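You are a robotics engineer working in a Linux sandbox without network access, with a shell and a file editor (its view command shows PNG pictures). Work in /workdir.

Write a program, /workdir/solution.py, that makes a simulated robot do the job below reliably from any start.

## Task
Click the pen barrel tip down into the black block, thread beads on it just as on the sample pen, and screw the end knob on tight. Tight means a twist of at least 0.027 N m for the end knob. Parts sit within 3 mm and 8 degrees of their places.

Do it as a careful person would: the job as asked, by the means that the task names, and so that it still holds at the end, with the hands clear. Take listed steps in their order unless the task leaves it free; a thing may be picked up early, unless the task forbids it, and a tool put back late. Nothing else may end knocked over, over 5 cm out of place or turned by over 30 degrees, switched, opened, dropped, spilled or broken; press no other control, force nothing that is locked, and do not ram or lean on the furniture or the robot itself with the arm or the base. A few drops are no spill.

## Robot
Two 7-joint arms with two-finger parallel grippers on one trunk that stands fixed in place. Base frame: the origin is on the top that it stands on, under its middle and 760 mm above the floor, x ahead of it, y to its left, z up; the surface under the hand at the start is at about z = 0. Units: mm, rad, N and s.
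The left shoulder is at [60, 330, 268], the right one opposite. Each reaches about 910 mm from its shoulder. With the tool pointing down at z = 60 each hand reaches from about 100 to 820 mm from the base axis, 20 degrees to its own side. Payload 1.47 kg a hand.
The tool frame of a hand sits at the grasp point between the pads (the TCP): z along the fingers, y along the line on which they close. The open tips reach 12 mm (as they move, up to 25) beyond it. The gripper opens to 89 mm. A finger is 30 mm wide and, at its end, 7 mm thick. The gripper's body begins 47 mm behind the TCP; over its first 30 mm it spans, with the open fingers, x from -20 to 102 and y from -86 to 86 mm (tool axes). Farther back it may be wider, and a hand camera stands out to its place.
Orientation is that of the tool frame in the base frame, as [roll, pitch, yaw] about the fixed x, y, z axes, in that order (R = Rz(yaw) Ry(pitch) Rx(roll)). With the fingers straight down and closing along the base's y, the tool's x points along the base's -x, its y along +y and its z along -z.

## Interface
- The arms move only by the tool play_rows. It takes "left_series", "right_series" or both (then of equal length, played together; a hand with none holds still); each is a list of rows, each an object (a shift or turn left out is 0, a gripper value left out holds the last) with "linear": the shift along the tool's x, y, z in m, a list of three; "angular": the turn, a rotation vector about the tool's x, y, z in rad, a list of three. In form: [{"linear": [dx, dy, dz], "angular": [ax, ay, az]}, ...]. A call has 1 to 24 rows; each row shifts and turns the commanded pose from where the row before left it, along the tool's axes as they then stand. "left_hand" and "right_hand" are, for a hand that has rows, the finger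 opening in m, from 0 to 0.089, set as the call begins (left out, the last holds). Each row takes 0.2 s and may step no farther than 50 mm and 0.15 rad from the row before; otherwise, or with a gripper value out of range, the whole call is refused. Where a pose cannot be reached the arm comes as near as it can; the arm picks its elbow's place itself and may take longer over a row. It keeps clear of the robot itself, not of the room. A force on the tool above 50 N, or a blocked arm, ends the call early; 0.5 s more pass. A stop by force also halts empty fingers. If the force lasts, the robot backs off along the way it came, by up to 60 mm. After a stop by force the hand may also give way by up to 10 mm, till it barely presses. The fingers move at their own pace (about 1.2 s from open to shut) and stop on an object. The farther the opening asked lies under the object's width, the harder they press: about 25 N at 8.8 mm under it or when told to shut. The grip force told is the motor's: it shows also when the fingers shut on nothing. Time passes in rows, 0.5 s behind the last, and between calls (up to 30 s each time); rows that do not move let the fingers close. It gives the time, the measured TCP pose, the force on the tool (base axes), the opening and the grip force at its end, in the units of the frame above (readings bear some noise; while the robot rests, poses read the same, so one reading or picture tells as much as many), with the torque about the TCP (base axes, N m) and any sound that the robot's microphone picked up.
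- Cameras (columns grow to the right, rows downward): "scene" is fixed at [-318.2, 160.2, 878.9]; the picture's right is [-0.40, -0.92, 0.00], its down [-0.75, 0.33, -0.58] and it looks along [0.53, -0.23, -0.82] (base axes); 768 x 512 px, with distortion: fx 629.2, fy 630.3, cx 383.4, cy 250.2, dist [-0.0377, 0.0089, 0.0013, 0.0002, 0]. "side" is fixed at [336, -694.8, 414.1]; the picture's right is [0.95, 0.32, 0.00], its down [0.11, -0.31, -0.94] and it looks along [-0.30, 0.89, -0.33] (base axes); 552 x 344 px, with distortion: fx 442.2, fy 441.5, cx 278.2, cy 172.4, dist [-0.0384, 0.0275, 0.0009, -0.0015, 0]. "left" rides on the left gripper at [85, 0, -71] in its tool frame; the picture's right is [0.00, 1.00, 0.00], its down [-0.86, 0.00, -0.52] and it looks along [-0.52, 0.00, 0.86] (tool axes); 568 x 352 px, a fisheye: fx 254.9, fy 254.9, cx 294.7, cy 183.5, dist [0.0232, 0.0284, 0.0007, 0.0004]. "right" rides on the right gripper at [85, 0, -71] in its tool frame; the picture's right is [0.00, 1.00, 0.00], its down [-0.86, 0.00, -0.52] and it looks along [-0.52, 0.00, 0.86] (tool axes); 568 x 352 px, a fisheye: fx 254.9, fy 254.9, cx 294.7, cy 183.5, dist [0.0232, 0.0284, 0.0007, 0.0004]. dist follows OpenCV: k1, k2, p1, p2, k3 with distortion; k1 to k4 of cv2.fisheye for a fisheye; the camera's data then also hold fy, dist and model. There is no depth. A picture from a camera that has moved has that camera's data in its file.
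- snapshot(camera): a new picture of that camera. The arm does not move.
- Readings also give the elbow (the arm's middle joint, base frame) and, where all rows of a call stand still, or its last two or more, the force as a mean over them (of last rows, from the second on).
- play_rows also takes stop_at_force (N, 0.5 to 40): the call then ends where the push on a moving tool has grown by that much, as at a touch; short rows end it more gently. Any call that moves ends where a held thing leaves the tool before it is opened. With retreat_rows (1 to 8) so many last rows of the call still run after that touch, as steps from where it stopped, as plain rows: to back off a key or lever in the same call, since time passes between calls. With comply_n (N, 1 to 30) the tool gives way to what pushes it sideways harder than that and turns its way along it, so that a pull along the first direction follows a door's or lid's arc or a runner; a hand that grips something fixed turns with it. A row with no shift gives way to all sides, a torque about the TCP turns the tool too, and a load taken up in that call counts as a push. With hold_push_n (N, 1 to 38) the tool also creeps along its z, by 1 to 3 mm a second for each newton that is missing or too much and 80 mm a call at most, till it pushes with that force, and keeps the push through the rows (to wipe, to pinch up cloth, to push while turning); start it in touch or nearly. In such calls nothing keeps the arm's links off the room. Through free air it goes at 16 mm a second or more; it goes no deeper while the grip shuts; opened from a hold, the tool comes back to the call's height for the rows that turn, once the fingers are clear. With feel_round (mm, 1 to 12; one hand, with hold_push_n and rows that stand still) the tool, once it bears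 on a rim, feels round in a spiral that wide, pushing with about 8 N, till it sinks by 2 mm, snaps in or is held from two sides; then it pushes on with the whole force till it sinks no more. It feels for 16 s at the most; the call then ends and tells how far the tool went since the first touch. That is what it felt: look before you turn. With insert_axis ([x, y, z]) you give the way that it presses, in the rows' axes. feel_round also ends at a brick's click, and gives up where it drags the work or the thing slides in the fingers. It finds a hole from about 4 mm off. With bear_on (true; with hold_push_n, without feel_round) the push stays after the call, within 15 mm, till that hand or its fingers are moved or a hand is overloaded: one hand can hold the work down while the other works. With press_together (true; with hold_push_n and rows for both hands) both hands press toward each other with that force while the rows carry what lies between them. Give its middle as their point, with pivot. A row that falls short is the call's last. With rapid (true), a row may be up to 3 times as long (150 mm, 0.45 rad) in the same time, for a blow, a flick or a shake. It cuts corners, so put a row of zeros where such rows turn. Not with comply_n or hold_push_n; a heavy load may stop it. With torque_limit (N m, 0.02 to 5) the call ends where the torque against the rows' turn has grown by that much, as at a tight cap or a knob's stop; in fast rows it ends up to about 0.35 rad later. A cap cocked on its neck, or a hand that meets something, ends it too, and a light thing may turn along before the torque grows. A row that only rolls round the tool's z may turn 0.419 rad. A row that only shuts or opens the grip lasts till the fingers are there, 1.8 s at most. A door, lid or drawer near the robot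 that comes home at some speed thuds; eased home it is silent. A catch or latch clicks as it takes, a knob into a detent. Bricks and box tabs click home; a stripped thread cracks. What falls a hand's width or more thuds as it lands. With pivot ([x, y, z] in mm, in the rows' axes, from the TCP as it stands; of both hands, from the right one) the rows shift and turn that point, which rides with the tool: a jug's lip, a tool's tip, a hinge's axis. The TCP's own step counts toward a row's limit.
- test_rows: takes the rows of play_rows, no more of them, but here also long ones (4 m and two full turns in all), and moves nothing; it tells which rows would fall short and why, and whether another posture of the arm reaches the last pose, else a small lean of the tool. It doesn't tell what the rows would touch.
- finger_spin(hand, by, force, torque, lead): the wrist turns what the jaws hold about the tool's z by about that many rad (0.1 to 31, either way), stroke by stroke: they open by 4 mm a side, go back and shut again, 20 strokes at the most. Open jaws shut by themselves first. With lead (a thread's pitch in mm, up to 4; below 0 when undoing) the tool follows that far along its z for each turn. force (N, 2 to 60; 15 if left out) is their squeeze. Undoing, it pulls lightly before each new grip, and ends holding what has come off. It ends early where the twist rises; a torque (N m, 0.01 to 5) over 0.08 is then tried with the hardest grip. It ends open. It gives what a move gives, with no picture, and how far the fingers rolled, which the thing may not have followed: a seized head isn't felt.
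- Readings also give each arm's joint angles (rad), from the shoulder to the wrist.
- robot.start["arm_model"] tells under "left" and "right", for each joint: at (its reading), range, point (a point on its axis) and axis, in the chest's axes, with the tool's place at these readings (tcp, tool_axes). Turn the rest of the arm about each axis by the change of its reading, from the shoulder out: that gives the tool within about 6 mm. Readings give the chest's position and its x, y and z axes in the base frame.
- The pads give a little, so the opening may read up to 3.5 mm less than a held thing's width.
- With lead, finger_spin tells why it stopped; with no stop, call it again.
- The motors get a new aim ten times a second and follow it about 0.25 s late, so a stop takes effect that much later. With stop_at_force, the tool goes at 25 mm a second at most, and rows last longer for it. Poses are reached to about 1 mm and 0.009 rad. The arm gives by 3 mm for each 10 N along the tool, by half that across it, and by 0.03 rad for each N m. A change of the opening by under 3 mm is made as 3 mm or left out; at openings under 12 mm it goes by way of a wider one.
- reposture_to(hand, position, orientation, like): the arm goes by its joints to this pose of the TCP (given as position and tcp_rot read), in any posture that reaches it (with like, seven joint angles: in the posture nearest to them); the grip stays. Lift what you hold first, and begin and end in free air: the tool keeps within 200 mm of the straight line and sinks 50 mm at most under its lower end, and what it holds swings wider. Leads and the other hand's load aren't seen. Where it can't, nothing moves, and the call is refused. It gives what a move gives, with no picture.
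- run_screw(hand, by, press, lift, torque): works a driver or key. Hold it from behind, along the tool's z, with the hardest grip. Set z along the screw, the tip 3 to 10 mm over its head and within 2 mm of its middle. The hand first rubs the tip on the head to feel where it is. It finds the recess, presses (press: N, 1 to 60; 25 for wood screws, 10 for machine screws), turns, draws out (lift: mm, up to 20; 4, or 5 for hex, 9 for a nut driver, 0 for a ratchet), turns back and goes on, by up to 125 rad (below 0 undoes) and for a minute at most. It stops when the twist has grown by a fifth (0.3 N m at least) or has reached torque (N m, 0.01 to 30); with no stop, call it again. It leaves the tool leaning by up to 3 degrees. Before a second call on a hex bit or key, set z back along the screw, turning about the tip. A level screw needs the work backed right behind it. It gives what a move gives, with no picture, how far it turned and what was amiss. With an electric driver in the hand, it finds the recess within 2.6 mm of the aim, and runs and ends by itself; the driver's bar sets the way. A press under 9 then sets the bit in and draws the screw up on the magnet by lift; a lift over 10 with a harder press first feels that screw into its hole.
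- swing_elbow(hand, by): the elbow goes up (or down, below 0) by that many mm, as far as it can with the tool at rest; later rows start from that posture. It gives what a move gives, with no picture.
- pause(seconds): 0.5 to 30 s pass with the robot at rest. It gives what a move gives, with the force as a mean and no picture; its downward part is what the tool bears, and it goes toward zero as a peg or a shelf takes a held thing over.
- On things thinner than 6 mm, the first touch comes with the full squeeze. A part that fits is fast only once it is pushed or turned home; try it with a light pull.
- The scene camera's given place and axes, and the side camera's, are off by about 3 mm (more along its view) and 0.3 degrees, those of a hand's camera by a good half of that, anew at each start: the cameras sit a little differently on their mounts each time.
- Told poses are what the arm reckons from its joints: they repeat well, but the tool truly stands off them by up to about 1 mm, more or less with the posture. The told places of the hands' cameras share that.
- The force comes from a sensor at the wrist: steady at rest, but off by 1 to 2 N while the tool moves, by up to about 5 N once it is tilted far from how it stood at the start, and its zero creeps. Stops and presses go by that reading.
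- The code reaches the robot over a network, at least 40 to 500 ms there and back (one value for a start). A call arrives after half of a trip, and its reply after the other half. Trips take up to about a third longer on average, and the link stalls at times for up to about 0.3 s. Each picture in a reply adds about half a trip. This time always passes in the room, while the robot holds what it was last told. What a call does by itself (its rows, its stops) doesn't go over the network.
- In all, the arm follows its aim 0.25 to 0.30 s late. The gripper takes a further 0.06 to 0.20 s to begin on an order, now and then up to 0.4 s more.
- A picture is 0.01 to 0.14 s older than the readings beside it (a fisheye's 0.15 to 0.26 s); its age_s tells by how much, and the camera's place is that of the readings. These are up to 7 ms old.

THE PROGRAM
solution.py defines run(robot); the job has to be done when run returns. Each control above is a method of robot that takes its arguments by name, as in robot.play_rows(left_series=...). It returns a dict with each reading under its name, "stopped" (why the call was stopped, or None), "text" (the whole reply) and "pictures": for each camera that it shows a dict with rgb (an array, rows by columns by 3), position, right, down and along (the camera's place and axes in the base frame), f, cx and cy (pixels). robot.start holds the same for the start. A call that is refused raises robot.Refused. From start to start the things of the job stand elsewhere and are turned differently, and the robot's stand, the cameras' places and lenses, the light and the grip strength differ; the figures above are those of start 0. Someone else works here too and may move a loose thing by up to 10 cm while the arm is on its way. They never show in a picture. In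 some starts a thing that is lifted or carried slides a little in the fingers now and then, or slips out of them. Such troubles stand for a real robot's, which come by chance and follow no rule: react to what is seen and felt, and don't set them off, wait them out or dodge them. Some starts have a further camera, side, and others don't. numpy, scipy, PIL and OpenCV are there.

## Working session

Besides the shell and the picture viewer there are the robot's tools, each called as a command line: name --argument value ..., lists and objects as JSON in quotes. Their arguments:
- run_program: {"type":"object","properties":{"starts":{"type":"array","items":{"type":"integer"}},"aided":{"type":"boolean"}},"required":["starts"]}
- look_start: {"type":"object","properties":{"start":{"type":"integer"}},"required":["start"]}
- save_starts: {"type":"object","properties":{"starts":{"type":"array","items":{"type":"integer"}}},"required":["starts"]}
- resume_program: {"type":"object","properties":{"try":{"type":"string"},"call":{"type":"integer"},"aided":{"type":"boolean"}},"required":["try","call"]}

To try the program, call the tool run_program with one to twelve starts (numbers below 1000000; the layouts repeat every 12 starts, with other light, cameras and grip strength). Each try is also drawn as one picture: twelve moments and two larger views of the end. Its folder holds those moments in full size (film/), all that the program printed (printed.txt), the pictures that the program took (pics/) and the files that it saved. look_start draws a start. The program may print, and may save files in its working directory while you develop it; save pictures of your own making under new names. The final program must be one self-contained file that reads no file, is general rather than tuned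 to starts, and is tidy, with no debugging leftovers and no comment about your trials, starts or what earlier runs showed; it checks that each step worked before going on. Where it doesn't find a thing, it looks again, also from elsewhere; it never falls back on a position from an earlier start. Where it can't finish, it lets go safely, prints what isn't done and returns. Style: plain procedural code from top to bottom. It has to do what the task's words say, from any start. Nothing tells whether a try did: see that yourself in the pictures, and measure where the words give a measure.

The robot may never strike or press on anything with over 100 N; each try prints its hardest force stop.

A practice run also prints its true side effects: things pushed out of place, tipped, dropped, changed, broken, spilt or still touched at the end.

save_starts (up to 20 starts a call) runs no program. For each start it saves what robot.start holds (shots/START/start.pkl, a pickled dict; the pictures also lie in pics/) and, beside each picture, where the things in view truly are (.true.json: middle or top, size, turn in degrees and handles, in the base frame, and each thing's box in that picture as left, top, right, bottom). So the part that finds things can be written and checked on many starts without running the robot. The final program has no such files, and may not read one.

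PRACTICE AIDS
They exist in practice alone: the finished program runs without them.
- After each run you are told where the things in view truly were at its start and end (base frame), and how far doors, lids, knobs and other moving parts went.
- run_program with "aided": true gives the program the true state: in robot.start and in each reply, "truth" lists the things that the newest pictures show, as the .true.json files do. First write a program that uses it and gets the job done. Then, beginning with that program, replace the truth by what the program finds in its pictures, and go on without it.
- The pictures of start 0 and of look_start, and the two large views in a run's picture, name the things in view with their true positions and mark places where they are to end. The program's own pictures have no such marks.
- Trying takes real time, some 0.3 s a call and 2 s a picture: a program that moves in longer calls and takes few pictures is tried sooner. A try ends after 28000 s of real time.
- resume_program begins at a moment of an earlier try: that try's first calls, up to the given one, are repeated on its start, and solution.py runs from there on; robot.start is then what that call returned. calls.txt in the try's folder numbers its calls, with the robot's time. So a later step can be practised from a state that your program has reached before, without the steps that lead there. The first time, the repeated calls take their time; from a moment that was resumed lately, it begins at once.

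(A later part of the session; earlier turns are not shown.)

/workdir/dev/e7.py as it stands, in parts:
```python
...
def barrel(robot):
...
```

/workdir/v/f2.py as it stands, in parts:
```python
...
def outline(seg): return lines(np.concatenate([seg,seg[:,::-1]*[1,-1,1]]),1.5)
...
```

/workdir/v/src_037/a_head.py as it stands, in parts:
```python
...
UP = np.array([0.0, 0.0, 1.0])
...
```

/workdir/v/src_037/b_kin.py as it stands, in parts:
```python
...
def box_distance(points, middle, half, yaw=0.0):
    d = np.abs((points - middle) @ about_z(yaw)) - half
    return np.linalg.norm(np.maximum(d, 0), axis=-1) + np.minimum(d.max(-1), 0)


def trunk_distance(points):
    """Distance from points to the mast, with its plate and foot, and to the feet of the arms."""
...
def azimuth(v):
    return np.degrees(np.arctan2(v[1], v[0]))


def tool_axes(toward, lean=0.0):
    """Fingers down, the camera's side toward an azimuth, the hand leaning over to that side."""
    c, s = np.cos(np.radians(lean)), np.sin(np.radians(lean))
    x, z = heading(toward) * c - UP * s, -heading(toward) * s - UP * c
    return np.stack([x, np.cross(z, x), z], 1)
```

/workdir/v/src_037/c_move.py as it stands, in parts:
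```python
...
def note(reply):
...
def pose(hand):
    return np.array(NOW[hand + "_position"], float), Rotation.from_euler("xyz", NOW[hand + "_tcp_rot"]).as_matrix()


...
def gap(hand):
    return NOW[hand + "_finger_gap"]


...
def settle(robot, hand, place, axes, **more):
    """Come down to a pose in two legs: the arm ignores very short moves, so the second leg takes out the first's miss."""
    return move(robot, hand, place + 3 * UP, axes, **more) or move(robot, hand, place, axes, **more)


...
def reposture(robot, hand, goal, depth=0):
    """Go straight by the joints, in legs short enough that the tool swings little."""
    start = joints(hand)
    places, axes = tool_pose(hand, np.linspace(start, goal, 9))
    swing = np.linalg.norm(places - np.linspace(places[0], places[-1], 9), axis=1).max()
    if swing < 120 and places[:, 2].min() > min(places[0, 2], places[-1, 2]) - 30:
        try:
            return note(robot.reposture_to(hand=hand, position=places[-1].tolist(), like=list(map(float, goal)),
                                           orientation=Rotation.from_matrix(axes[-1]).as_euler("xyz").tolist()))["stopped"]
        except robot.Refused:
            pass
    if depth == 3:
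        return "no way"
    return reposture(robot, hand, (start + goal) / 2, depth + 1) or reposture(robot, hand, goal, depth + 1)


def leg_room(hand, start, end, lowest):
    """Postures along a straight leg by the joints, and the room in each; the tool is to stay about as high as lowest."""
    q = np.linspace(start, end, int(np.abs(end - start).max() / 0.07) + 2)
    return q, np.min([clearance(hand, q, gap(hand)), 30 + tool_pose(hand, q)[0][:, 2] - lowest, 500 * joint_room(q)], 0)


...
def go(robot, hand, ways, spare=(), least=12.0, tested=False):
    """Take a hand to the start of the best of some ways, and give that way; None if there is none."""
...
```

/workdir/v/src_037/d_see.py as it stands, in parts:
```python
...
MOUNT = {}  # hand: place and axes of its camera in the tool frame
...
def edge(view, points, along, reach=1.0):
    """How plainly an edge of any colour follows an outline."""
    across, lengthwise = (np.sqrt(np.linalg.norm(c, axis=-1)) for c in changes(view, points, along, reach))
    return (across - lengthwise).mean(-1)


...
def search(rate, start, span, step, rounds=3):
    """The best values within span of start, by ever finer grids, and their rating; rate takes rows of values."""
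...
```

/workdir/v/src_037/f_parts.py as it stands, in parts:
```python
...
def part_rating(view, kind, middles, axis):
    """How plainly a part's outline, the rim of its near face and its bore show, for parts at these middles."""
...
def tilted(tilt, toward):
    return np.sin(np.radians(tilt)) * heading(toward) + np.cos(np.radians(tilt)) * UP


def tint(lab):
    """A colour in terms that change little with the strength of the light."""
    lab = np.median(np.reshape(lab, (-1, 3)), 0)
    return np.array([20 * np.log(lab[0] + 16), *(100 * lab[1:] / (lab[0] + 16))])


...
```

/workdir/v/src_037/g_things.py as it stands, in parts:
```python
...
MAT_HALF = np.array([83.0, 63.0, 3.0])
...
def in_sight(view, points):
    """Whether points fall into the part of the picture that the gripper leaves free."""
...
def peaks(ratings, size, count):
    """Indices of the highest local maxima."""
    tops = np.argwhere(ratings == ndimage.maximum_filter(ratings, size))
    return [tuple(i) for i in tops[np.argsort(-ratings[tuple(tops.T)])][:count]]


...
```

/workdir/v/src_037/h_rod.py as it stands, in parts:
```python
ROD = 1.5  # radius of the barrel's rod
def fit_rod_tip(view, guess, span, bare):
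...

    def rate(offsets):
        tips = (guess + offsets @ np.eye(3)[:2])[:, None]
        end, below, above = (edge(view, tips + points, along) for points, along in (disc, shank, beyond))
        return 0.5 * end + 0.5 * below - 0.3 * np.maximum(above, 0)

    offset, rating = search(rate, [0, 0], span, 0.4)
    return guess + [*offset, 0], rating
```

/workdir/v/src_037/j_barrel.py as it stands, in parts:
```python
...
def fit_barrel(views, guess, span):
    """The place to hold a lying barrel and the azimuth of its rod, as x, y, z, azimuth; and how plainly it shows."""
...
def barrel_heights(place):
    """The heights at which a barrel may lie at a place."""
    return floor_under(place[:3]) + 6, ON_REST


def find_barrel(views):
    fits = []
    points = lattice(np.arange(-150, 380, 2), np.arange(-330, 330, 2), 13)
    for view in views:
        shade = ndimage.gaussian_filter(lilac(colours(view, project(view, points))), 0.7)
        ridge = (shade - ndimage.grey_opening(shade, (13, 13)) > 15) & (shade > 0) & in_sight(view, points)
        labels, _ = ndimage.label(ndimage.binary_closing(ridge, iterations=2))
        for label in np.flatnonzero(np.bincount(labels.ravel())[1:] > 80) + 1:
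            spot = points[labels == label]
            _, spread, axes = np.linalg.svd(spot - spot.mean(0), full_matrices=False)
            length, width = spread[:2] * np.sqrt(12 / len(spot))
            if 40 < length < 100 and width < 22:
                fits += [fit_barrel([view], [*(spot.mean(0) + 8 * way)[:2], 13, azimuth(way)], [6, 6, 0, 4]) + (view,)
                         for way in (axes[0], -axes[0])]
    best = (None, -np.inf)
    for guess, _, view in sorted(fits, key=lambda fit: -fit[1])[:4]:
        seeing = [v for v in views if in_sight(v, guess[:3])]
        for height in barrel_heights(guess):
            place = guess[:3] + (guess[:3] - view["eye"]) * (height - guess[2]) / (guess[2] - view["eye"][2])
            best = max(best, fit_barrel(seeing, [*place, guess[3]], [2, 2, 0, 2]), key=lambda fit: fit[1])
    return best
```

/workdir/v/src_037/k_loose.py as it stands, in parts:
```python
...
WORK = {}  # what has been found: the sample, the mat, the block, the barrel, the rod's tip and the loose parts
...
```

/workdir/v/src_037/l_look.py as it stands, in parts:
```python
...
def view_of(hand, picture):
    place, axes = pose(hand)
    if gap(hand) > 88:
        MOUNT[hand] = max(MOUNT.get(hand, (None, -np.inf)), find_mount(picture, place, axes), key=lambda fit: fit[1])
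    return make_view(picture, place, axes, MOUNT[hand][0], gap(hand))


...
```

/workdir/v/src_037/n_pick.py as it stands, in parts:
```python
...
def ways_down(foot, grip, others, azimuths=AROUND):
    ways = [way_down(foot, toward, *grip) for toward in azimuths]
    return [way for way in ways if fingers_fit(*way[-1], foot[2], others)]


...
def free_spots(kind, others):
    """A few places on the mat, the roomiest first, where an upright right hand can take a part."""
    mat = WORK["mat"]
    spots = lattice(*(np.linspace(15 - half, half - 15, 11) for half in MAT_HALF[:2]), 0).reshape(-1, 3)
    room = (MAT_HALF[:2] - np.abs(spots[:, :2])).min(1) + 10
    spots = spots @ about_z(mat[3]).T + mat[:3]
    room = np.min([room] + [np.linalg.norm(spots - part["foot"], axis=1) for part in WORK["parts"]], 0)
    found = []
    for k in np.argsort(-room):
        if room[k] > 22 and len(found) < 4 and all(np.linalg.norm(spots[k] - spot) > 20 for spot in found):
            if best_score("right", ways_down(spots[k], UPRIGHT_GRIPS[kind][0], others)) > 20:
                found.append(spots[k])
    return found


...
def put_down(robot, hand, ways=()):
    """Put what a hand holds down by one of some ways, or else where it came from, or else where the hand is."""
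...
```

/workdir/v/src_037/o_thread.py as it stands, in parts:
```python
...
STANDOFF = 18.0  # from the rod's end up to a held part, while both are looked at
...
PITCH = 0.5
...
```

```bash
cd /workdir && sed -n 1340,1775p solution.py
```

```text
            if best_score("right", ways_down(spots[k], UPRIGHT_GRIPS[kind][0], others)) > 20:
                found.append(spots[k])
    return found


def foot_of(part, kind):
    return np.array([*part["fits"][kind][0][:2], part["foot"][2]])


def disturb(foot):
    """Note that the part at a foot no longer stands as it was laid out."""
    WORK["standing"] = [other for other in WORK["standing"] if not count_near(other, [foot], 12)]


def come_near(robot, hand, way):
    """Follow a way down to its second pose, the last stretch slowly. Tells whether nothing was met."""
    (high, _), (near, axes) = way[:2]
    return not (move(robot, hand, 0.8 * near + 0.2 * high, axes) or move(robot, hand, near, axes, stop_at_force=8))


def lower_to_floor(robot, hand, place, axes):
    """Lower the finger tips till they touch. Gives the floor's height against place, or None."""
    if settle(robot, hand, place + 5 * UP, axes, stop_at_force=8) or not touch_down(robot, hand, 10):
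        return None
    return pose(hand)[0][2] - place[2]


def grip_part(robot, hand, way, wanted, part, gaps):
    """From the start of a way down, look at a part again, take it and come back up. Gives where it is held, or None."""
    kind, held = wanted[0], None
    foot, axis = foot_of(part, kind), part["fits"][kind][2]
    near = come_near(robot, hand, way)
    seen = examine([look(robot, hand)], foot, 5, [axis])
    rating = seen["fits"][kind][1]
    plain = rating > 0.65 and misfit(wanted, seen) < WORST_MISFIT + 0.5
    if near and arrived(hand, *way[1]) and (plain or count_near(foot, WORK["misses"])) and not mistaken(wanted, seen):
        offset = (foot_of(seen, kind) - foot) * np.interp(rating, [1, 2.5], [0, 0.7])
        place, axes = way[2][0] + offset, way[2][1]
        floor = lower_to_floor(robot, hand, place, axes)
        if floor is not None and floor < 3:
            set_fingers(robot, hand, 0)
            disturb(foot)
            if gaps[0] < gap(hand) < gaps[1]:
                held = (foot + offset + (floor + HALF[kind]) * UP - pose(hand)[0]) @ axes * [1, 0, 1]
                LOAD[hand], TAKEN[hand] = np.array([[*held, HALF[kind]]]), way
            else:
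                open_fingers(robot, hand, PART_OPEN)
        move(robot, hand, way[1][0] + offset, axes)
    move(robot, hand, *way[0])
    if held is None:
        WORK["misses"].append(foot)
    return held if holds(hand) else None


def put_down(robot, hand, ways=()):
    """Put what a hand holds down by one of some ways, or else where it came from, or else where the hand is."""
    way = go(robot, hand, ways, tested=True) or go(robot, hand, [TAKEN[hand]], ("block", "stand"), least=-2)
    if not holds(hand):
        return
    if way:
        move(robot, hand, *way[1])
        lower_to_floor(robot, hand, *way[2])
        open_fingers(robot, hand, PART_OPEN)
        move(robot, hand, *way[1])
        move(robot, hand, *way[0])
    else:
        high = pose(hand)[0]
        shift(robot, hand, -high * UP, step=5, stop_at_force=4)
        open_fingers(robot, hand, PART_OPEN)
        move(robot, hand, high)


def handlings(kind, axis, steepest):
    """Ways to move a part: azimuths and a grip to take it, and a lean to put it down. Those that right it come first."""
    righting = []
    for end in (axis, -axis) if kind != "knob" and axis[2] < 0.1 else (axis,):
        tilt = np.degrees(np.arccos(end[2]))
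        azimuths = azimuth(end) + np.array([0, -15, 15]) if tilt < 170 else AROUND
        for lean, ahead in LEANING_GRIPS:
            for side, turned in ((0, max(lean - tilt, LEANS[0])), (180, min(lean + tilt, LEANS[1]))):
                if abs(turned - lean) > 45:
                    righting.append((azimuths + side, (lean, ahead), turned))
    righting.sort(key=lambda handling: -abs(handling[2] - handling[1][0]))
    return righting + [(AROUND, grip, grip[0]) for grip in LEANING_GRIPS if abs(grip[0]) <= steepest]


def carry_out(robot, hand, least, wanted, part, others, steepest):
    """Carry a part to a free place on the mat, righting it if need be. Tells whether the hand got at it."""
    kind = wanted[0]
    foot, spots = foot_of(part, kind), free_spots(kind, others)
    for azimuths, grip, lean in handlings(kind, part["fits"][kind][2], steepest):
        picks = ways_down(foot, grip, others, azimuths)
        if best_score(hand, picks, underfoot(foot)) < least:
            continue
        puts = [way for spot in spots for way in ways_down(spot, (lean, grip[1]), others)]
        if best_score(hand, puts) < 18:
            continue
        park(robot, OTHER[hand])
        open_fingers(robot, hand, PART_OPEN)
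        way = go(robot, hand, picks, underfoot(foot), least - 4, tested=True)
        if way:
            if grip_part(robot, hand, way, wanted, part, (3, 17)) is not None:
                alike = [put for put in puts if put[0][1][:, 1] @ way[0][1][:, 1] > 0.85]
                put_down(robot, hand, alike if best_score(hand, alike) > 17 else puts)
            return True
    return False


def openness(foot):
    """How much room a hand has over a foot."""
    return np.minimum(solid_distance(foot + np.outer([20, 60, 100, 140], UP)), 80).mean()


def draws(foot, others):
    """The shifts that slide a part along its floor, past the other parts, to where there is more room; the best first."""
    found = []
    for by in [length * heading(toward) for length in (32, 20) for toward in AROUND]:
        path = foot + np.outer([0.3, 0.6, 1], by)
        level = (floor_under(path[-1] + circle(11, UP, 8)[0]) == foot[2]).all() and (floor_under(path) == foot[2]).all()
        free = not any(count_near(other, path, 2 * radius) for other, radius in others)
        if level and free and openness(foot + by) > openness(foot) + 6:
            found.append(by)
    return sorted(found, key=lambda by: -openness(foot + by))


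def rake_ways(top, floor, by, others):
    """Ways that set the shut fingers, leaning over sideways, with one edge on the top of a part and draw it along."""
    ways = []
    for toward in AROUND:
        out = heading(toward)
        roll = Rotation.from_rotvec(np.radians(36) * heading(toward + 90)).as_matrix()
        for axes in (roll @ tool_axes(toward + 90), roll @ tool_axes(toward - 90)):
            place = top + 1.5 * out - 7 * roll @ out - (TIP - 2.5) * axes[:, 2]
            if all(fingers_fit(place + part * by, axes, floor, others, [0]) for part in (0, 0.5, 1)):
                ways.append([(place + way, axes) for way in (250 * UP + 70 * out, 25 * UP + 20 * out, 0, by)])
    return ways


def rake_out(robot, hand, least, kind, part, others):
    """Draw a part that is too close to something for the fingers away from there. Tells whether the hand got at it."""
    foot = foot_of(part, kind)
    for by in draws(foot, others)[:8]:
        ways = rake_ways(foot + 2 * rest_height(kind, part["fits"][kind][2]) * UP, foot[2], by, others)
        if best_score(hand, ways, underfoot(foot), 0) < least:
            continue
        park(robot, OTHER[hand])
        set_fingers(robot, hand, 0)
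        way = go(robot, hand, ways, underfoot(foot), least - 4, tested=True)
        if way:
            place, axes = way[2]
            if come_near(robot, hand, way) and not settle(robot, hand, place + 5 * UP, axes, stop_at_force=8):
                touch_down(robot, hand, 8, 3)
                rows = [{}] * 4 + rows_between(way[2], way[3], step=2)
                play(robot, hand, rows, hold_push_n=4, insert_axis=(-UP @ axes).tolist())
                disturb(foot)
            shift(robot, hand, way[1][0] - place)
            move(robot, hand, *way[0])
            return True
    return False


def bring_out(robot, wanted, part, others, steepest, rake_first):
    """Move a part that has tumbled, or that an upright right hand cannot get at, to a better place. Tells whether a hand got at it."""
    for least, hand in ((17, "right"), (17, "left"), (9, "right"), (9, "left")):
        for rake in (rake_first, not rake_first):
            if (rake_out(robot, hand, least, wanted[0], part, others) if rake
                    else carry_out(robot, hand, least, wanted, part, others, steepest)):
                return True
    return False


def upright_way(robot, kind, part, others):
    """Bring the upright right hand high over a standing part. Gives its way down, or None."""
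    foot = foot_of(part, kind)
    for least in (17, 13, 9) if part["fits"][kind][2][2] == 1 else ():
        for grip in UPRIGHT_GRIPS[kind]:
            way = go(robot, "right", ways_down(foot, grip, others), underfoot(foot), least, tested=True)
            if way:
                return way
    return None


def take(robot, wanted, part, feet, attempt):
    """Take a part from among others at these feet and give where it is held; or else move it to a better place and give None."""
    for berth, steepest in ((BERTH, 20), (8.5, 45), (7, 45)):
        others = [(foot, berth) for foot in feet]
        way = upright_way(robot, wanted[0], part, others)
        if way:
            return grip_part(robot, "right", way, wanted, part, GAPS[wanted[0]])
        if bring_out(robot, wanted, part, others, steepest, attempt % 3 == 2):
            return None
    WORK["misses"].append(part["foot"])
    return None


def fetch(robot, still_wanted):
    """Take the first of the parts that are still wanted in an upright right hand and lift it. Gives where it is held."""
    wanted = still_wanted[0]
    kind = wanted[0]
    for attempt in range(14):
        park(robot, "left")
        open_fingers(robot, "right", PART_OPEN)
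        if attempt or not WORK["parts"]:
            survey(robot, still_wanted, attempt)
        chosen = match(still_wanted, WORK["parts"])
        alike = [part for one, part in zip(still_wanted, chosen)
                 if part and one[0] == kind and np.linalg.norm(one[1] - wanted[1]) < 12]
        if not alike:
            continue
        part = max(alike, key=lambda part: openness(part["foot"]) - 40 * doubt(part))
        foot = part["foot"]
        rest = [other for other in WORK["parts"] if other is not part]
        feet = [other["foot"] for other in rest if other["closed"] > 0.8 or any(other is one for one in chosen)]
        if may_have_fallen(foot):
            part = look_closer(robot, part, attempt)
            if part is None or misfit(wanted, part) > WORST_MISFIT:
                WORK["misses"] += 2 * [foot]
                continue
        held = take(robot, wanted, part, feet, attempt)
        if held is not None:
            WORK["parts"] = rest
            return held
    raise Trouble(f"the next part ({kind}) cannot be found or taken")


# ---------------------------------------------------------------- threading the beads and screwing the knob on

STANDOFF = 18.0  # from the rod's end up to a held part, while both are looked at
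NUDGES = [np.zeros(3)] * 2 + [2 * heading(toward) for toward in (0, 180, 120, 300, 240, 60)]
PITCH = 0.5
TWIST = 0.04  # N m, safely over what counts as tight


def set_pen(tip):
    WORK["tip"] = tip
    ROOM["pen"] = (tip * [1, 1, 0.5], np.array([8, 8, tip[2] / 2]), 0)


def stack_top(stack):
    """The height up to which the beads of these kinds fill the rod."""
    return SHOULDER + sum(2 * HALF[kind] for kind in stack)


def on_rod(height):
    """The point of the rod at a height."""
    return WORK["tip"] - (ROD_TOP - height) * UP


def go_over_rod(robot, point, lean=0.0, depth=30.0):
    """Stand a point of the right hand at the standoff over the rod's end, with room to go down to a depth."""
    for azimuths in ([0], [-30, -15, 15, 30], np.arange(45, 316, 15)):
        turned = [tool_axes(toward, lean) for toward in azimuths]
        ways = [[(WORK["tip"] + rise * UP - axes @ point, axes) for rise in (STANDOFF + 40, STANDOFF, -depth)] for axes in turned]
        way = go(robot, "right", ways, spare=("pen",), least=12 if lean == 0 else 0)
        if way:
            settle(robot, "right", *way[1])
            return
    raise Trouble("the hand cannot get over the rod")


def find_pen_again(robot, stack, attempt):
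    views = overview(robot, attempt)
    foot, rating = find_upright_pen(views, stack_top(stack), WORK["sample"]) if len(views) > 1 else (None, 0)
    if rating > 1.5:
        set_block(*fit_block(views, foot, 0)[:2])
        set_pen(foot + WORK["tip"] * UP)


def feel_rod(robot):
    """Touch the rod's end with the shut fingers: that proves the barrel is home and gives the height to work from."""
    park(robot, "left")
    for attempt in range(3):
        set_fingers(robot, "right", 0)
        go_over_rod(robot, [0, 0, TIP])
        shift(robot, "right", (8 - STANDOFF) * UP)
        touched = touch_down(robot, "right", 14)
        height = pose("right")[0][2] - TIP + 0.6
        shift(robot, "right", 50 * UP)
        if touched and abs(height - ROD_TOP) < 4:
            set_pen(WORK["tip"] * [1, 1, 0] + height * UP)
            return
        find_pen_again(robot, [], attempt)
    raise Trouble("the barrel does not stand home in the block")


def fit_top_bead(view, stack, span):
    return fit_part([view], stack[-1], on_rod(stack_top(stack) - HALF[stack[-1]]), span)


def find_rod(view, stack, span):
    """The rod's end, by itself or, where little of it is bare, by the top bead; None if it is not within span."""
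    bare = ROD_TOP - stack_top(stack)
    tip, rating = fit_rod_tip(view, WORK["tip"], span, bare) if bare > 10 else fit_top_bead(view, stack, span)
    return np.array([*tip[:2], WORK["tip"][2]]) if rating > 1.4 else None


def bring_to_rod(robot, kind, held, stack, nudge):
    """Bring the held part to just over the rod's end, seeing both in one picture, and renew held. Tells whether it is there."""
    for attempt in range(4):
        go_over_rod(robot, held + [0, 0, HALF[kind]])
        if not holds("right"):
            return False
        view = look(robot, "right")
        place, axes = pose("right")
        middle, _ = fit_part([view], kind, place + axes @ held, [7, 1.2], plane=axes.T[:2])
        tip = find_rod(view, stack, 4 + 2 * attempt)
        if tip is not None:
            set_pen(tip)
            held[:] = (middle - place) @ axes
            shift(robot, "right", tip + (HALF[kind] + 2.5) * UP - middle + nudge)
            return holds("right")
        shift(robot, "right", 40 * UP)
        find_pen_again(robot, stack, attempt)
    raise Trouble("the rod is not to be seen")


def bead_is_seen(robot, kind, stack):
    """Whether a look from over the rod plainly shows a further bead on the stack."""
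    view = look(robot, "right")
    gain = fit_top_bead(view, stack + [kind], 1.2)[1] - (fit_top_bead(view, stack, 1.2)[1] if stack else 1.15)
    return gain > 0.3


def bead_is_felt(robot, kind, stack):
    """Whether the finger tips, going down on both sides of the rod, meet a further bead on the stack."""
    high, point, top = pose("right")[0][2] + 20, np.array([-11, 0, TIP]), on_rod(stack_top(stack))
    set_fingers(robot, "right", 7.5)
    go_over_rod(robot, point, 15, WORK["tip"][2] - top[2])
    axes = pose("right")[1]
    move(robot, "right", top + 1.5 * UP - axes @ point, step=3, stop_at_force=3)
    height = (pose("right")[0] + axes @ point - top)[2]
    shift(robot, "right", (high - pose("right")[0][2]) * UP)
    return height > HALF[kind] + 1


def thread_bead(robot, kind, held, stack):
    """Slide the held bead onto the rod and let it go. Tells whether it is on."""
    deepest = min(30, ROD_TOP - stack_top(stack) - 1.5)
    for nudge in NUDGES:
        if bring_to_rod(robot, kind, held, stack, nudge):
            mouth = pose("right")[0] - 2.5 * UP
            if not touch_down(robot, "right", 2.5 + 8, 6):
                move(robot, "right", mouth - deepest * UP, step=4, stop_at_force=6)
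            depth = mouth[2] - pose("right")[0][2]
            if depth > 11 and holds("right"):
                open_fingers(robot, "right", PART_OPEN)
                move(robot, "right", mouth + 42 * UP)
                if bead_is_seen(robot, kind, stack) or bead_is_felt(robot, kind, stack):
                    return True
                SLIPS.append(on_rod(0) * [1, 1, 0])
                return False
            held[2] -= depth  # the touch shows how far the bead has slid in the fingers
            move(robot, "right", mouth + 42 * UP)
        if not holds("right"):
            return bead_is_felt(robot, kind, stack)
    return False


def start_knob(robot, held, stack):
    """Press the held knob on the rod's end and turn it, till a light pull shows that the thread has taken it."""
    for nudge in NUDGES:
        if not bring_to_rod(robot, "knob", held, stack, nudge):
            return False
        mouth = pose("right")[0] - 2.5 * UP
        touch_down(robot, "right", 2.5 + 8, 3)
        depth = mouth[2] - pose("right")[0][2]
        for _ in range(2):
            play(robot, "right", [{"angular": [0, 0, 0.3]}] * 4, hold_push_n=3, pivot=[held[0], held[1], 0])
            stopped = shift(robot, "right", 5 * UP, step=1, stop_at_force=5)
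            if stopped and holds("right"):
                return True
            touch_down(robot, "right", 8, 3)
        held[2] -= depth
        shift(robot, "right", 45 * UP)
    return False


def screw_knob(robot, held, stack):
    """Screw the held knob on until the twist twice in a row shows it tight. Tells whether the thread took it."""
    if not start_knob(robot, held, stack):
        return False
    place, rolled, tight = WORK["tip"] + (TIP - 0.5) * UP, 0.0, 0
    open_fingers(robot, "right", WIDTH["knob"] + 8)
    for _ in range(14):
        settle(robot, "right", place - min(PITCH * rolled / (2 * np.pi), 3.5) * UP, tool_axes(azimuth(pose("right")[1][:, 0])))
        reply = note(robot.finger_spin(hand="right", by=6, lead=PITCH, torque=TWIST, force=15))
        rolled += reply["fingers rolled"]
        tight = tight + 1 if "twist" in (reply["stopped"] or "") and (not tight or reply["fingers rolled"] < 1) else 0
        if tight == 2:
            break
    shift(robot, "right", 50 * UP)
    if tight < 2:
        raise Trouble("the knob does not come tight")
    return True


# ---------------------------------------------------------------- the job

def put_on(robot, still_wanted, stack):
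    """Put the next part on the pen, anew if it gets lost or will not go on."""
    kind = still_wanted[0][0]
    for _ in range(5):
        held = fetch(robot, still_wanted)
        if screw_knob(robot, held, stack) if kind == "knob" else thread_bead(robot, kind, held, stack):
            return
        if holds("right"):
            others = [(part["foot"], BERTH) for part in WORK["parts"]]
            put_down(robot, "right", [way for spot in free_spots(kind, others) for way in ways_down(spot, (0, held[0]), others)])
        WORK["parts"] = []
    raise Trouble(f"the next part ({kind}) does not go onto the rod")


def run(robot):
    note(robot.start)
    for hand in OTHER:
        view_of(hand, robot.start["pictures"][hand])
    to_do = ["seating the barrel", "threading the beads", "screwing the knob on tight"]
    try:
        find_layout(robot)
        wanted = read_sample(robot)
        seat_barrel(robot)
        feel_rod(robot)
        SLIPS.clear()
        to_do.pop(0)
        kinds = [kind for kind, _ in wanted]
        for k in range(len(wanted) - 1):
            put_on(robot, wanted[k:], kinds[:k])
        to_do.pop(0)
        put_on(robot, wanted[-1:], kinds[:-1])
        print(f"Done: the barrel is seated, {len(wanted) - 1} beads are threaded and the knob is tight.")
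    except (Trouble, robot.Refused) as trouble:
        print(f"Not done: {', '.join(to_do)}. Reason: {trouble}.")
        for hand in list(LOAD):
            put_down(robot, hand)
    for hand in OTHER:
        travel(robot, hand, PARK)
```

```bash
cd /workdir && awk 'length>120' solution.py | wc -l && awk 'length>120 {print FILENAME":"FNR": "$0}' src/*.py | grep -v '#DEV$' | cut -c1-175; python3 -c "import black" 2>&1 | tail -1
```

```text
39
src/c_move.py:38:     """The least room that an arm has in postures q, with less asked of the fingers; they may touch things named in spare."""
src/c_move.py:47:         room = np.minimum(room, box_distance(points, *box) - radii + 5 * (link == 7) + (999 if name in spare else 8) * slim)
src/c_move.py:81:     """Rate ways (lists of tool poses), each from several postures. Gives (score, way's index, first posture), best first."""
src/c_move.py:141:     """Come down to a pose in two legs: the arm ignores very short moves, so the second leg takes out the first's miss."""
src/c_move.py:157:                                            orientation=Rotation.from_matrix(axes[-1]).as_euler("xyz").tolist()))["stopped"]
src/c_move.py:166:     """Postures along a straight leg by the joints, and the room in each; the tool is to stay about as high as lowest."""
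src/c_move.py:186:                 clear = [i for i, stop in enumerate(stops) if leg_room(hand, route[-1], stop, lowest)[1].min() >= wanted]
src/c_move.py:194:     """Take the arm to a posture, by a detour if the direct way is not clear. Gives the reason for an early end, or None."""
src/c_move.py:228:     """Whether the arm, which keeps a margin of its own from the robot's body, would follow a way from where it stands."""
src/d_see.py:18:     return d[..., :2] * (angle * np.polyval([*view["dist"][::-1], 1], angle ** 2) / out)[..., None] * view["focus"] + view["middle"]
src/f_parts.py:61:     offset, rating = search(lambda offsets: np.mean([part_rating(view, kind, guess + offsets @ plane, axis) for view in views], 0),
src/g_things.py:21:     return free & (v > 4 - view["middle"][1]) & (np.abs(u + view["middle"][0] - columns / 2) < columns / 2 - 4) & (np.hypot(u, v) < 280)
src/g_things.py:119:         guesses += [points[i] for i in peaks(ratings - 9 * (~in_sight(view, points) | (trunk_distance(points) < 25)), 15, 5)]
src/g_things.py:125:     """The middle of the bead board's top and its yaw, as x, y, z, yaw; and how plainly its grey felt ends at its outline."""
src/h_rod.py:5:     """The middle of the upright rod's end, at the guess' height, and how plainly it shows; bare is the rod's free length."""
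src/j_barrel.py:2: BARREL_OUTLINE = np.array([[[-51, 3], [-41, 6]], [[-41, 6], [26.5, 6]], [[26.5, 6], [26.5, 2]], [[30, ROD], [108, ROD]]])
src/j_barrel.py:22:             total += edge(view, outline[:, ~ends], turned[:, ~ends], 1.2) + 0.3 * edge(view, outline[:, ends], turned[:, ends], 1.2)
src/k_loose.py:4: TUMBLED = [tilted(tilt, toward) for tilt in (50, 90, 130) for toward in range(0, 360, 30)] + [-UP]  # axes of fallen parts
src/k_loose.py:32:     return box_distance(points * [1, 1, 0], WORK["mat"][:3] * [1, 1, 0], MAT_HALF - [margin, margin, 0], WORK["mat"][3]) < 0
src/k_loose.py:36:     """A loose part near a foot: its middle, rating and axis as each kind, upright or along one of some axes; and its tint."""
src/k_loose.py:87:     """Whether a part taken for a round bead plainly has the colour of another one; the metal parts glare too much to tell."""
src/k_loose.py:93:     """What speaks against a part: that nothing could be taken from its place before, or a broken outline at an odd place."""
src/l_look.py:26:         way = go(robot, hand, [[(place + max(290 - place[2], 0) * UP, axes), (place, axes)] for place, axes in poses], least=19)
src/l_look.py:40:     sides = [([150, -40, 0], 410, (170, 180, 190), 0), ([120, 20, 0], 470, (-30, -22), 42), ([120, 40, 0], 470, (22, 14), 42)]
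src/l_look.py:105:     """Find the mat anew, and the loose parts. If it lacks some, also look where things slipped, and later farther round."""
src/m_seat.py:8:     """The tool pose that takes a lying barrel, the camera toward its rod, and where in the tool frame it is then held."""
src/m_seat.py:41:     found, rating = max((fit_barrel(views, [*barrel[:2], height, barrel[3]], [10, 10, 0, 6]) for height in barrel_heights(barrel)),
src/m_seat.py:83:     """Feed the barrel down from the tool's height mouth, giving way sideways, till it clicks or jams. Gives which, and the depth."""
src/m_seat.py:99:     """Turn the barrel tip down, its corners in line with those of the hole, and click it in. Tells whether that worked."""
src/n_pick.py:22:     """Whether the fingers at these openings keep clear of what rises from the floor, and of others, given as (foot, radius)."""
src/n_pick.py:132:     """Ways to move a part: azimuths and a grip to take it, and a lean to put it down. Those that right it come first."""
src/n_pick.py:174:     """The shifts that slide a part along its floor, past the other parts, to where there is more room; the best first."""
src/n_pick.py:224:     """Move a part that has tumbled, or that an upright right hand cannot get at, to a better place. Tells whether a hand got at it."""
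src/n_pick.py:245:     """Take a part from among others at these feet and give where it is held; or else move it to a better place and give None."""
src/n_pick.py:259:     """Take the first of the parts that are still wanted in an upright right hand and lift it. Gives where it is held."""
src/o_thread.py:28:         ways = [[(WORK["tip"] + rise * UP - axes @ point, axes) for rise in (STANDOFF + 40, STANDOFF, -depth)] for axes in turned]
src/o_thread.py:76:     """Bring the held part to just over the rod's end, seeing both in one picture, and renew held. Tells whether it is there."""
src/o_thread.py:171:         settle(robot, "right", place - min(PITCH * rolled / (2 * np.pi), 3.5) * UP, tool_axes(azimuth(pose("right")[1][:, 0])))
src/o_thread.py:196:             put_down(robot, "right", [way for spot in free_spots(kind, others) for way in ways_down(spot, (0, held[0]), others)])
ModuleNotFoundError: No module named 'black'
```

```bash
cd /workdir && cat > dev/tidy1.py <<'EOF'
import glob
R = [
('"""The least room that an arm has in postures q, with less asked of the fingers; they may touch things named in spare."""',
 '"""The least room that an arm has in postures q; the fingers need less, and may touch things named in spare."""'),
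('        room = np.minimum(room, box_distance(points, *box) - radii + 5 * (link == 7) + (999 if name in spare else 8) * slim)',
 '        allowance = 5 * (link == 7) + (999 if name in spare else 8) * slim\n        room = np.minimum(room, box_distance(points, *box) - radii + allowance)'),
('"""Rate ways (lists of tool poses), each from several postures. Gives (score, way\'s index, first posture), best first."""',
 '"""Rate ways (lists of tool poses) from several postures. Gives (score, way\'s index, first posture), best first."""'),
('"""Come down to a pose in two legs: the arm ignores very short moves, so the second leg takes out the first\'s miss."""',
 '"""Come down to a pose in two legs: the arm ignores very short moves, so the second takes out the first\'s miss."""'),
('''        try:
            return note(robot.reposture_to(hand=hand, position=places[-1].tolist(), like=list(map(float, goal)),
                                           orientation=Rotation.from_matrix(axes[-1]).as_euler("xyz").tolist()))["stopped"]''',
 '''        angles = Rotation.from_matrix(axes[-1]).as_euler("xyz")
        try:
            return note(robot.reposture_to(hand=hand, position=places[-1].tolist(), orientation=angles.tolist(),
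                                           like=list(map(float, goal))))["stopped"]'''),
('"""Postures along a straight leg by the joints, and the room in each; the tool is to stay about as high as lowest."""',
 '"""Postures along a straight leg by the joints, and the room in each; the tool is not to sink far under lowest."""'),
('                clear = [i for i, stop in enumerate(stops) if leg_room(hand, route[-1], stop, lowest)[1].min() >= wanted]',
 '                clear = [i for i, stop in enumerate(stops)\n                         if leg_room(hand, route[-1], stop, lowest)[1].min() >= wanted]'),
('"""Take the arm to a posture, by a detour if the direct way is not clear. Gives the reason for an early end, or None."""',
 '"""Take the arm to a posture, by a detour if need be. Gives the reason for an early end, or None."""'),
('"""Whether the arm, which keeps a margin of its own from the robot\'s body, would follow a way from where it stands."""',
 '"""Whether the arm, which keeps a margin of its own from the robot\'s body, would follow a way from here."""'),
('    return d[..., :2] * (angle * np.polyval([*view["dist"][::-1], 1], angle ** 2) / out)[..., None] * view["focus"] + view["middle"]',
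 '    bent = angle * np.polyval([*view["dist"][::-1], 1], angle ** 2)\n    return d[..., :2] * (bent / out)[..., None] * view["focus"] + view["middle"]'),
('''    offset, rating = search(lambda offsets: np.mean([part_rating(view, kind, guess + offsets @ plane, axis) for view in views], 0),
                            [0, 0], span, step)
''',
 '''
    def rate(offsets):
        return np.mean([part_rating(view, kind, guess + offsets @ plane, axis) for view in views], 0)

    offset, rating = search(rate, [0, 0], span, step)
'''),
('    return free & (v > 4 - view["middle"][1]) & (np.abs(u + view["middle"][0] - columns / 2) < columns / 2 - 4) & (np.hypot(u, v) < 280)',
 '    framed = (v > 4 - view["middle"][1]) & (np.abs(u + view["middle"][0] - columns / 2) < columns / 2 - 4)\n    return free & framed & (np.hypot(u, v) < 280)'),
('        guesses += [points[i] for i in peaks(ratings - 9 * (~in_sight(view, points) | (trunk_distance(points) < 25)), 15, 5)]',
 '        barred = ~in_sight(view, points) | (trunk_distance(points) < 25)\n        guesses += [points[i] for i in peaks(ratings - 9 * barred, 15, 5)]'),
('"""The middle of the bead board\'s top and its yaw, as x, y, z, yaw; and how plainly its grey felt ends at its outline."""',
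 '"""The middle of the mat\'s top and its yaw, as x, y, z, yaw; and how plainly its grey felt ends at its outline."""'),
('"""The middle of the upright rod\'s end, at the guess\' height, and how plainly it shows; bare is the rod\'s free length."""',
 '"""The middle of the upright rod\'s end, at the guess\' height, and how plainly it shows; bare is its free length."""'),
('BARREL_OUTLINE = np.array([[[-51, 3], [-41, 6]], [[-41, 6], [26.5, 6]], [[26.5, 6], [26.5, 2]], [[30, ROD], [108, ROD]]])',
 'BARREL_OUTLINE = np.array([[[-51, 3], [-41, 6]], [[-41, 6], [26.5, 6]], [[26.5, 6], [26.5, 2]],\n                           [[30, ROD], [108, ROD]]])'),
('            total += edge(view, outline[:, ~ends], turned[:, ~ends], 1.2) + 0.3 * edge(view, outline[:, ends], turned[:, ends], 1.2)',
 '            total += edge(view, outline[:, ~ends], turned[:, ~ends], 1.2)\n            total += 0.3 * edge(view, outline[:, ends], turned[:, ends], 1.2)'),
('TUMBLED = [tilted(tilt, toward) for tilt in (50, 90, 130) for toward in range(0, 360, 30)] + [-UP]  # axes of fallen parts',
 '# The axes along which a fallen part may lie.\nTUMBLED = [tilted(tilt, toward) for tilt in (50, 90, 130) for toward in range(0, 360, 30)] + [-UP]'),
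('    return box_distance(points * [1, 1, 0], WORK["mat"][:3] * [1, 1, 0], MAT_HALF - [margin, margin, 0], WORK["mat"][3]) < 0',
 '    mat = WORK["mat"]\n    return box_distance(points * [1, 1, 0], mat[:3] * [1, 1, 0], MAT_HALF - [margin, margin, 0], mat[3]) < 0'),
('"""A loose part near a foot: its middle, rating and axis as each kind, upright or along one of some axes; and its tint."""',
 '"""A loose part near a foot: its tint, and its middle, rating and axis as each kind, upright or along some axes."""'),
('"""Whether a part taken for a round bead plainly has the colour of another one; the metal parts glare too much to tell."""',
 '"""Whether a part taken for a round bead plainly has another one\'s colour; metal parts glare too much to tell."""'),
('"""What speaks against a part: that nothing could be taken from its place before, or a broken outline at an odd place."""',
 '"""What speaks against a part: failed picks at its place, or a broken outline at an odd place."""'),
('        way = go(robot, hand, [[(place + max(290 - place[2], 0) * UP, axes), (place, axes)] for place, axes in poses], least=19)',
 '        ways = [[(place + max(290 - place[2], 0) * UP, axes), (place, axes)] for place, axes in poses]\n        way = go(robot, hand, ways, least=19)'),
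('    sides = [([150, -40, 0], 410, (170, 180, 190), 0), ([120, 20, 0], 470, (-30, -22), 42), ([120, 40, 0], 470, (22, 14), 42)]',
 '    sides = [([150, -40, 0], 410, (170, 180, 190), 0),\n             ([120, 20, 0], 470, (-30, -22), 42),\n             ([120, 40, 0], 470, (22, 14), 42)]'),
('"""Find the mat anew, and the loose parts. If it lacks some, also look where things slipped, and later farther round."""',
 '"""Find the mat anew, and the loose parts. If it lacks some, look where things slipped, and later farther round."""'),
('"""The tool pose that takes a lying barrel, the camera toward its rod, and where in the tool frame it is then held."""',
 '"""The tool pose that takes a lying barrel, the camera toward its rod, and the held point in the tool frame."""'),
('''    found, rating = max((fit_barrel(views, [*barrel[:2], height, barrel[3]], [10, 10, 0, 6]) for height in barrel_heights(barrel)),
                        key=lambda fit: fit[1])''',
 '''    fits = [fit_barrel(views, [*barrel[:2], height, barrel[3]], [10, 10, 0, 6]) for height in barrel_heights(barrel)]
    found, rating = max(fits, key=lambda fit: fit[1])'''),
('"""Feed the barrel down from the tool\'s height mouth, giving way sideways, till it clicks or jams. Gives which, and the depth."""',
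 '"""Feed the barrel down, giving way sideways. Gives whether it clicked, and the tool\'s depth under mouth."""'),
('"""Turn the barrel tip down, its corners in line with those of the hole, and click it in. Tells whether that worked."""',
 '"""Turn the barrel tip down, its corners in line with the hole\'s, and click it in. Tells whether that worked."""'),
('"""Whether the fingers at these openings keep clear of what rises from the floor, and of others, given as (foot, radius)."""',
 '"""Whether the fingers at these openings clear what rises from the floor, and others, given as (foot, radius)."""'),
('"""Ways to move a part: azimuths and a grip to take it, and a lean to put it down. Those that right it come first."""',
 '"""Ways to move a part: azimuths and a grip to take it, and a lean to put it down; first those that right it."""'),
('"""The shifts that slide a part along its floor, past the other parts, to where there is more room; the best first."""',
 '"""The shifts that slide a part along its floor, past the other parts, to where there is more room; best first."""'),
('"""Move a part that has tumbled, or that an upright right hand cannot get at, to a better place. Tells whether a hand got at it."""',
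 '"""Move a tumbled or hemmed-in part to a better place. Tells whether a hand got at it."""'),
('"""Take a part from among others at these feet and give where it is held; or else move it to a better place and give None."""',
 '"""Take a part from among others at these feet and give where it is held; or only move it and give None."""'),
('"""Take the first of the parts that are still wanted in an upright right hand and lift it. Gives where it is held."""',
 '"""Take the first of the parts still wanted in an upright right hand and lift it. Gives where it is held."""'),
('        ways = [[(WORK["tip"] + rise * UP - axes @ point, axes) for rise in (STANDOFF + 40, STANDOFF, -depth)] for axes in turned]',
 '        ways = [[(WORK["tip"] + rise * UP - axes @ point, axes) for rise in (STANDOFF + 40, STANDOFF, -depth)]\n                for axes in turned]'),
('"""Bring the held part to just over the rod\'s end, seeing both in one picture, and renew held. Tells whether it is there."""',
 '"""Set the held part just over the rod\'s end, by a picture of both, and renew held. Tells whether it is there."""'),
('        settle(robot, "right", place - min(PITCH * rolled / (2 * np.pi), 3.5) * UP, tool_axes(azimuth(pose("right")[1][:, 0])))',
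 '        sunk = min(PITCH * rolled / (2 * np.pi), 3.5)\n        settle(robot, "right", place - sunk * UP, tool_axes(azimuth(pose("right")[1][:, 0])))'),
('            put_down(robot, "right", [way for spot in free_spots(kind, others) for way in ways_down(spot, (0, held[0]), others)])',
 '            ways = [way for spot in free_spots(kind, others) for way in ways_down(spot, (0, held[0]), others)]\n            put_down(robot, "right", ways)'),
# safety
('        seeing = [v for v in views if in_sight(v, guess[:3])]', '        seeing = [other for other in views if in_sight(other, guess[:3])] or [view]'),
('    if gap(hand) > 88:\n', '    if gap(hand) > 88 or hand not in MOUNT:\n'),
]
files = {f: open(f).read() for f in glob.glob('src/*.py')}
for a, b in R:
    hits = [f for f in files if a in files[f]]
    assert len(hits) == 1 and files[hits[0]].count(a) == 1, (a, hits)
    files[hits[0]] = files[hits[0]].replace(a, b)
for f, t in files.items():
    open(f, 'w').write(t)
EOF
python3 dev/tidy1.py; sed -n 160,190p src/o_thread.py
```

```text
        shift(robot, "right", 45 * UP)
    return False


def screw_knob(robot, held, stack):
    """Screw the held knob on until the twist twice in a row shows it tight. Tells whether the thread took it."""
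    if not start_knob(robot, held, stack):
        return False
    place, rolled, tight = WORK["tip"] + (TIP - 0.5) * UP, 0.0, 0
    log('knob started', pose("right")[0] - place)  #DEV
    open_fingers(robot, "right", WIDTH["knob"] + 8)
    for _ in range(14):
        sunk = min(PITCH * rolled / (2 * np.pi), 3.5)
        settle(robot, "right", place - sunk * UP, tool_axes(azimuth(pose("right")[1][:, 0])))
        reply = note(robot.finger_spin(hand="right", by=6, lead=PITCH, torque=TWIST, force=15))
        log('spin', reply["fingers rolled"], reply["stopped"], pose("right")[0] - place, NOW["right_moment"], reply.get("heard"))  #DEV
        rolled += reply["fingers rolled"]
        tight = tight + 1 if "twist" in (reply["stopped"] or "") and (not tight or reply["fingers rolled"] < 1) else 0
        if tight == 2:
            break
    shift(robot, "right", 50 * UP)
    look(robot, "right"); log('knob end', rolled, true_near(WORK["tip"] + 2 * UP))  #DEV
    if tight < 2:
        raise Trouble("the knob does not come tight")
    return True


# ---------------------------------------------------------------- the job

def put_on(robot, still_wanted, stack):
    """Put the next part on the pen, anew if it gets lost or will not go on."""
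```

```bash
cd /workdir && python3 - <<'EOF'
f='src/o_thread.py'
t=open(f).read()
a='''        rolled += reply["fingers rolled"]
        tight = tight + 1 if "twist" in (reply["stopped"] or "") and (not tight or reply["fingers rolled"] < 1) else 0
'''
b='''        turn = reply.get("fingers rolled", 0.0)
        rolled += turn
        tight = tight + 1 if "twist" in (reply["stopped"] or "") and (not tight or turn < 1) else 0
'''
assert t.count(a)==1
t=t.replace(a,b)
open(f,'w').write(t)
EOF
sed -n 188,240p src/o_thread.py; cat dev/hook.py; cat dev/data.py | head -60
```

```text
# ---------------------------------------------------------------- the job

def put_on(robot, still_wanted, stack):
    """Put the next part on the pen, anew if it gets lost or will not go on."""
    kind = still_wanted[0][0]
    for _ in range(5):
        held = fetch(robot, still_wanted)
        if screw_knob(robot, held, stack) if kind == "knob" else thread_bead(robot, kind, held, stack):
            return
        if holds("right"):
            others = [(part["foot"], BERTH) for part in WORK["parts"]]
            ways = [way for spot in free_spots(kind, others) for way in ways_down(spot, (0, held[0]), others)]
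            put_down(robot, "right", ways)
        WORK["parts"] = []
    raise Trouble(f"the next part ({kind}) does not go onto the rod")


def run(robot):
    note(robot.start)
    for hand in OTHER:
        view_of(hand, robot.start["pictures"][hand])
    to_do = ["seating the barrel", "threading the beads", "screwing the knob on tight"]
    try:
        find_layout(robot)
        wanted = read_sample(robot)
        seat_barrel(robot)
        feel_rod(robot)
        SLIPS.clear()
        to_do.pop(0)
        kinds = [kind for kind, _ in wanted]
        for k in range(len(wanted) - 1):
            put_on(robot, wanted[k:], kinds[:k])
        to_do.pop(0)
        put_on(robot, wanted[-1:], kinds[:-1])
        print(f"Done: the barrel is seated, {len(wanted) - 1} beads are threaded and the knob is tight.")
    except (Trouble, robot.Refused) as trouble:
        print(f"Not done: {', '.join(to_do)}. Reason: {trouble}.")
        for hand in list(LOAD):
            put_down(robot, hand)
    for hand in OTHER:
        travel(robot, hand, PARK)
import pickle, sys, traceback
np.set_printoptions(precision=2,suppress=True,linewidth=200)
SHOTS=[];TRUTH=[];FORCE_FEEL=0.05
KINDS={'round bead':'round','spacer bead':'spacer','end knob':'knob'}
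def log(*a): print('%6.1f'%NOW.get('time_s',0),*['%.2f'%x if isinstance(x,(float,np.floating)) else x for x in a]);sys.stdout.flush()
def true_near(at,names=None):
    c=[t for t in TRUTH if names is None and t['name'] in KINDS or names and t['name'] in names]
    if not c: return ''
    t=min(c,key=lambda t:np.linalg.norm(t['centre']-at));return 'TRUE %s %s off %s tilt %s'%(t['name'][:5],t['centre'],(at-t['centre']).round(1),t['tilt'])
def log_parts(wanted):
    M=match(wanted,WORK['parts'])
    for w,p in zip(wanted,M):
        if p is None: log('  want',w[0],'NONE')
        else: log('  want',w[0],p['fits'][w[0]][0],'axis',p['fits'][w[0]][2].round(1),'misfit',misfit(w,p),'ratings',np.array([f[1] for f in p['fits'].values()]),p['tint'].round(),true_near(p['fits'][w[0]][0]))
    for p in WORK['parts']:
        if not any(p is m for m in M): log('  extra',p["foot"],p["rating"],'closed',p['closed'],p['tint'].round(),'least misfit',min(misfit(w,p) for w in wanted))
def look(robot,hand):
    robot.pause(seconds=0.5)
    r=note(robot.snapshot(camera=hand));p=r['pictures'][hand]
    T=r.get('truth') or []
    if isinstance(T,dict): T=T.get('things',T)
    TRUTH[:]=T
    d={k:(np.asarray(v).tolist() if k!='rgb' else cv2.imencode('.png',np.asarray(v)[:,:,::-1])[1].tobytes()) for k,v in p.items()}
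    f=sys._getframe(1);tag=f.f_code.co_name
    if tag=='view_from':
        f=f.f_back
        while f.f_code.co_name.startswith('<') or f.f_code.co_name=='views_round': f=f.f_back
        tag=f.f_code.co_name
    SHOTS.append(dict(tag=tag,camera=hand,pic=d,truth=list(T),now={k:v for k,v in NOW.items() if k.startswith(('left_','right_','time'))}))
    log('shot',len(SHOTS)-1,tag)
    v=view_of(hand,p);SHOTS[-1]['mount']=MOUNT[hand][0];SHOTS[-1]['work']={k:WORK[k] for k in ('tip','mat','block') if k in WORK}
    return v
real_run=globals().get('run')
def run(robot):
    out=sys.stdout;sys.stdout=open('log.txt','w')
    try: (globals().get('trial') or real_run)(robot)
    except Exception: print('CRASH',traceback.format_exc())
    finally: pickle.dump(SHOTS,open('shots.pkl','wb'));sys.stdout.flush()
real_move=move
def move(robot,hand,place,axes=None,step=40.0,**more):
    q=joints(hand);p0,a0=pose(hand);a1=a0 if axes is None else axes;n=int(np.linalg.norm(place-p0)/30)+1
    out=real_move(robot,hand,place,axes,step,**more)
    if n>2 and not out:
        turn=Rotation.from_matrix(a0.T@a1).as_rotvec()
        for k in np.arange(1,n+1)/n: q,_=solve_joints(hand,q,p0+k*(place-p0),a0@Rotation.from_rotvec(k*turn).as_matrix(),3)
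        d=np.abs(q-joints(hand)).max()
        if d>0.05: log('drift %.2f'%d,'room %.0f for %.0f'%(clearance(hand,joints(hand),gap(hand)),clearance(hand,q,gap(hand))),sys._getframe(1).f_code.co_name,joints(hand))
    return out
exec(open('/workdir/dev/lib.py').read())
import cam,os
from cam import shots,RUNS,RUNS2,tool,fgap,grid,crop,things,gam
def mounts(run,L):
    M={}
    s=int(run.split('start')[1])
    for h in('left','right'):
        S=[x for x in L if x['camera']==h and fgap(x)>88]
        if S: M[h]=find_mount(S[0]['pic'],*tool(S[0]))[0]
        elif s<20:
            d=pickle.load(open(f'/workdir/shots/{s}/start.pkl','rb'))
            M[h]=find_mount(d['pictures'][h],np.array(d[h+'_position']),Rotation.from_euler('xyz',d[h+'_tcp_rot']).as_matrix())[0]
    return M
def views(run,pick=lambda t:True):
    L=shots(run);M=mounts(run,L) if 'mount' not in L[0] else {};out=[]
    for s in L:
        if s['camera']!='scene' and pick(s['tag']):
            v=make_view(s['pic'],*tool(s),s.get('mount') or M.get(s['camera']) or M['right'],fgap(s));v.update(work=s.get('work'),now=s['now'],tag=s['tag'],truth=s['truth'],rgb=s['pic']['rgb'],tool=tool(s),gap=fgap(s),run=run,hand=s['camera'],pic=s['pic']);out.append(v)
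    return out
def flat(v,o,a,b,ha,hb,ppm,g=0.8):
    x=np.arange(-ha,ha,1/ppm)+0.5/ppm;y=np.arange(-hb,hb,1/ppm)+0.5/ppm
    m=project(v,np.array(o,float)+x[None,:,None]*np.array(a)+y[:,None,None]*np.array(b)).astype(np.float32)
    return gam(cv2.remap(v['rgb'],m,None,cv2.INTER_CUBIC)[:,:,::-1].copy(),g)
def zoom(v,P,h=24,k=4,marks=(),label=None,g=0.8,hv=None):
    c=project(v,np.array(P,float));hv=hv or h
    Mx=np.array([[k,0,-k*(c[0]-h)],[0,k,-k*(c[1]-hv)]])
    im=gam(cv2.warpAffine(v['rgb'],Mx,(int(2*h*k),int(2*hv*k)),flags=cv2.INTER_CUBIC)[:,:,::-1].copy(),g)
    for i,m in enumerate(marks):
        for u in project(v,np.array(m,float)).reshape(-1,2):
            q=Mx@[*u,1];cv2.circle(im,(int(round(q[0])),int(round(q[1]))),0 if k<4 else 1,[(0,255,0),(0,0,255),(255,0,0)][i%3],-1)
    if label is not None: cv2.putText(im,str(label),(2,12),0,0.42,(255,255,255),1)
    return im
def tget(v,*n): return [t for t in v['truth'] if t['name'] in n]
def true_sample(run): return np.array([152,90.] if int(run.split('start')[1])%12 in(2,3,5) else [202,140.])
def table(rows,nkey,names=''):
    G={}
    for r in rows: G.setdefault(tuple(r[:nkey]),[]).append(r[nkey:])
    print(names)
    for k,v in sorted(G.items()):
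        v=np.array(v,float);print(*k,len(v),' | '.join('%.2f±%.2f'%(m,s) for m,s in zip(v.mean(0),v.std(0))))
```

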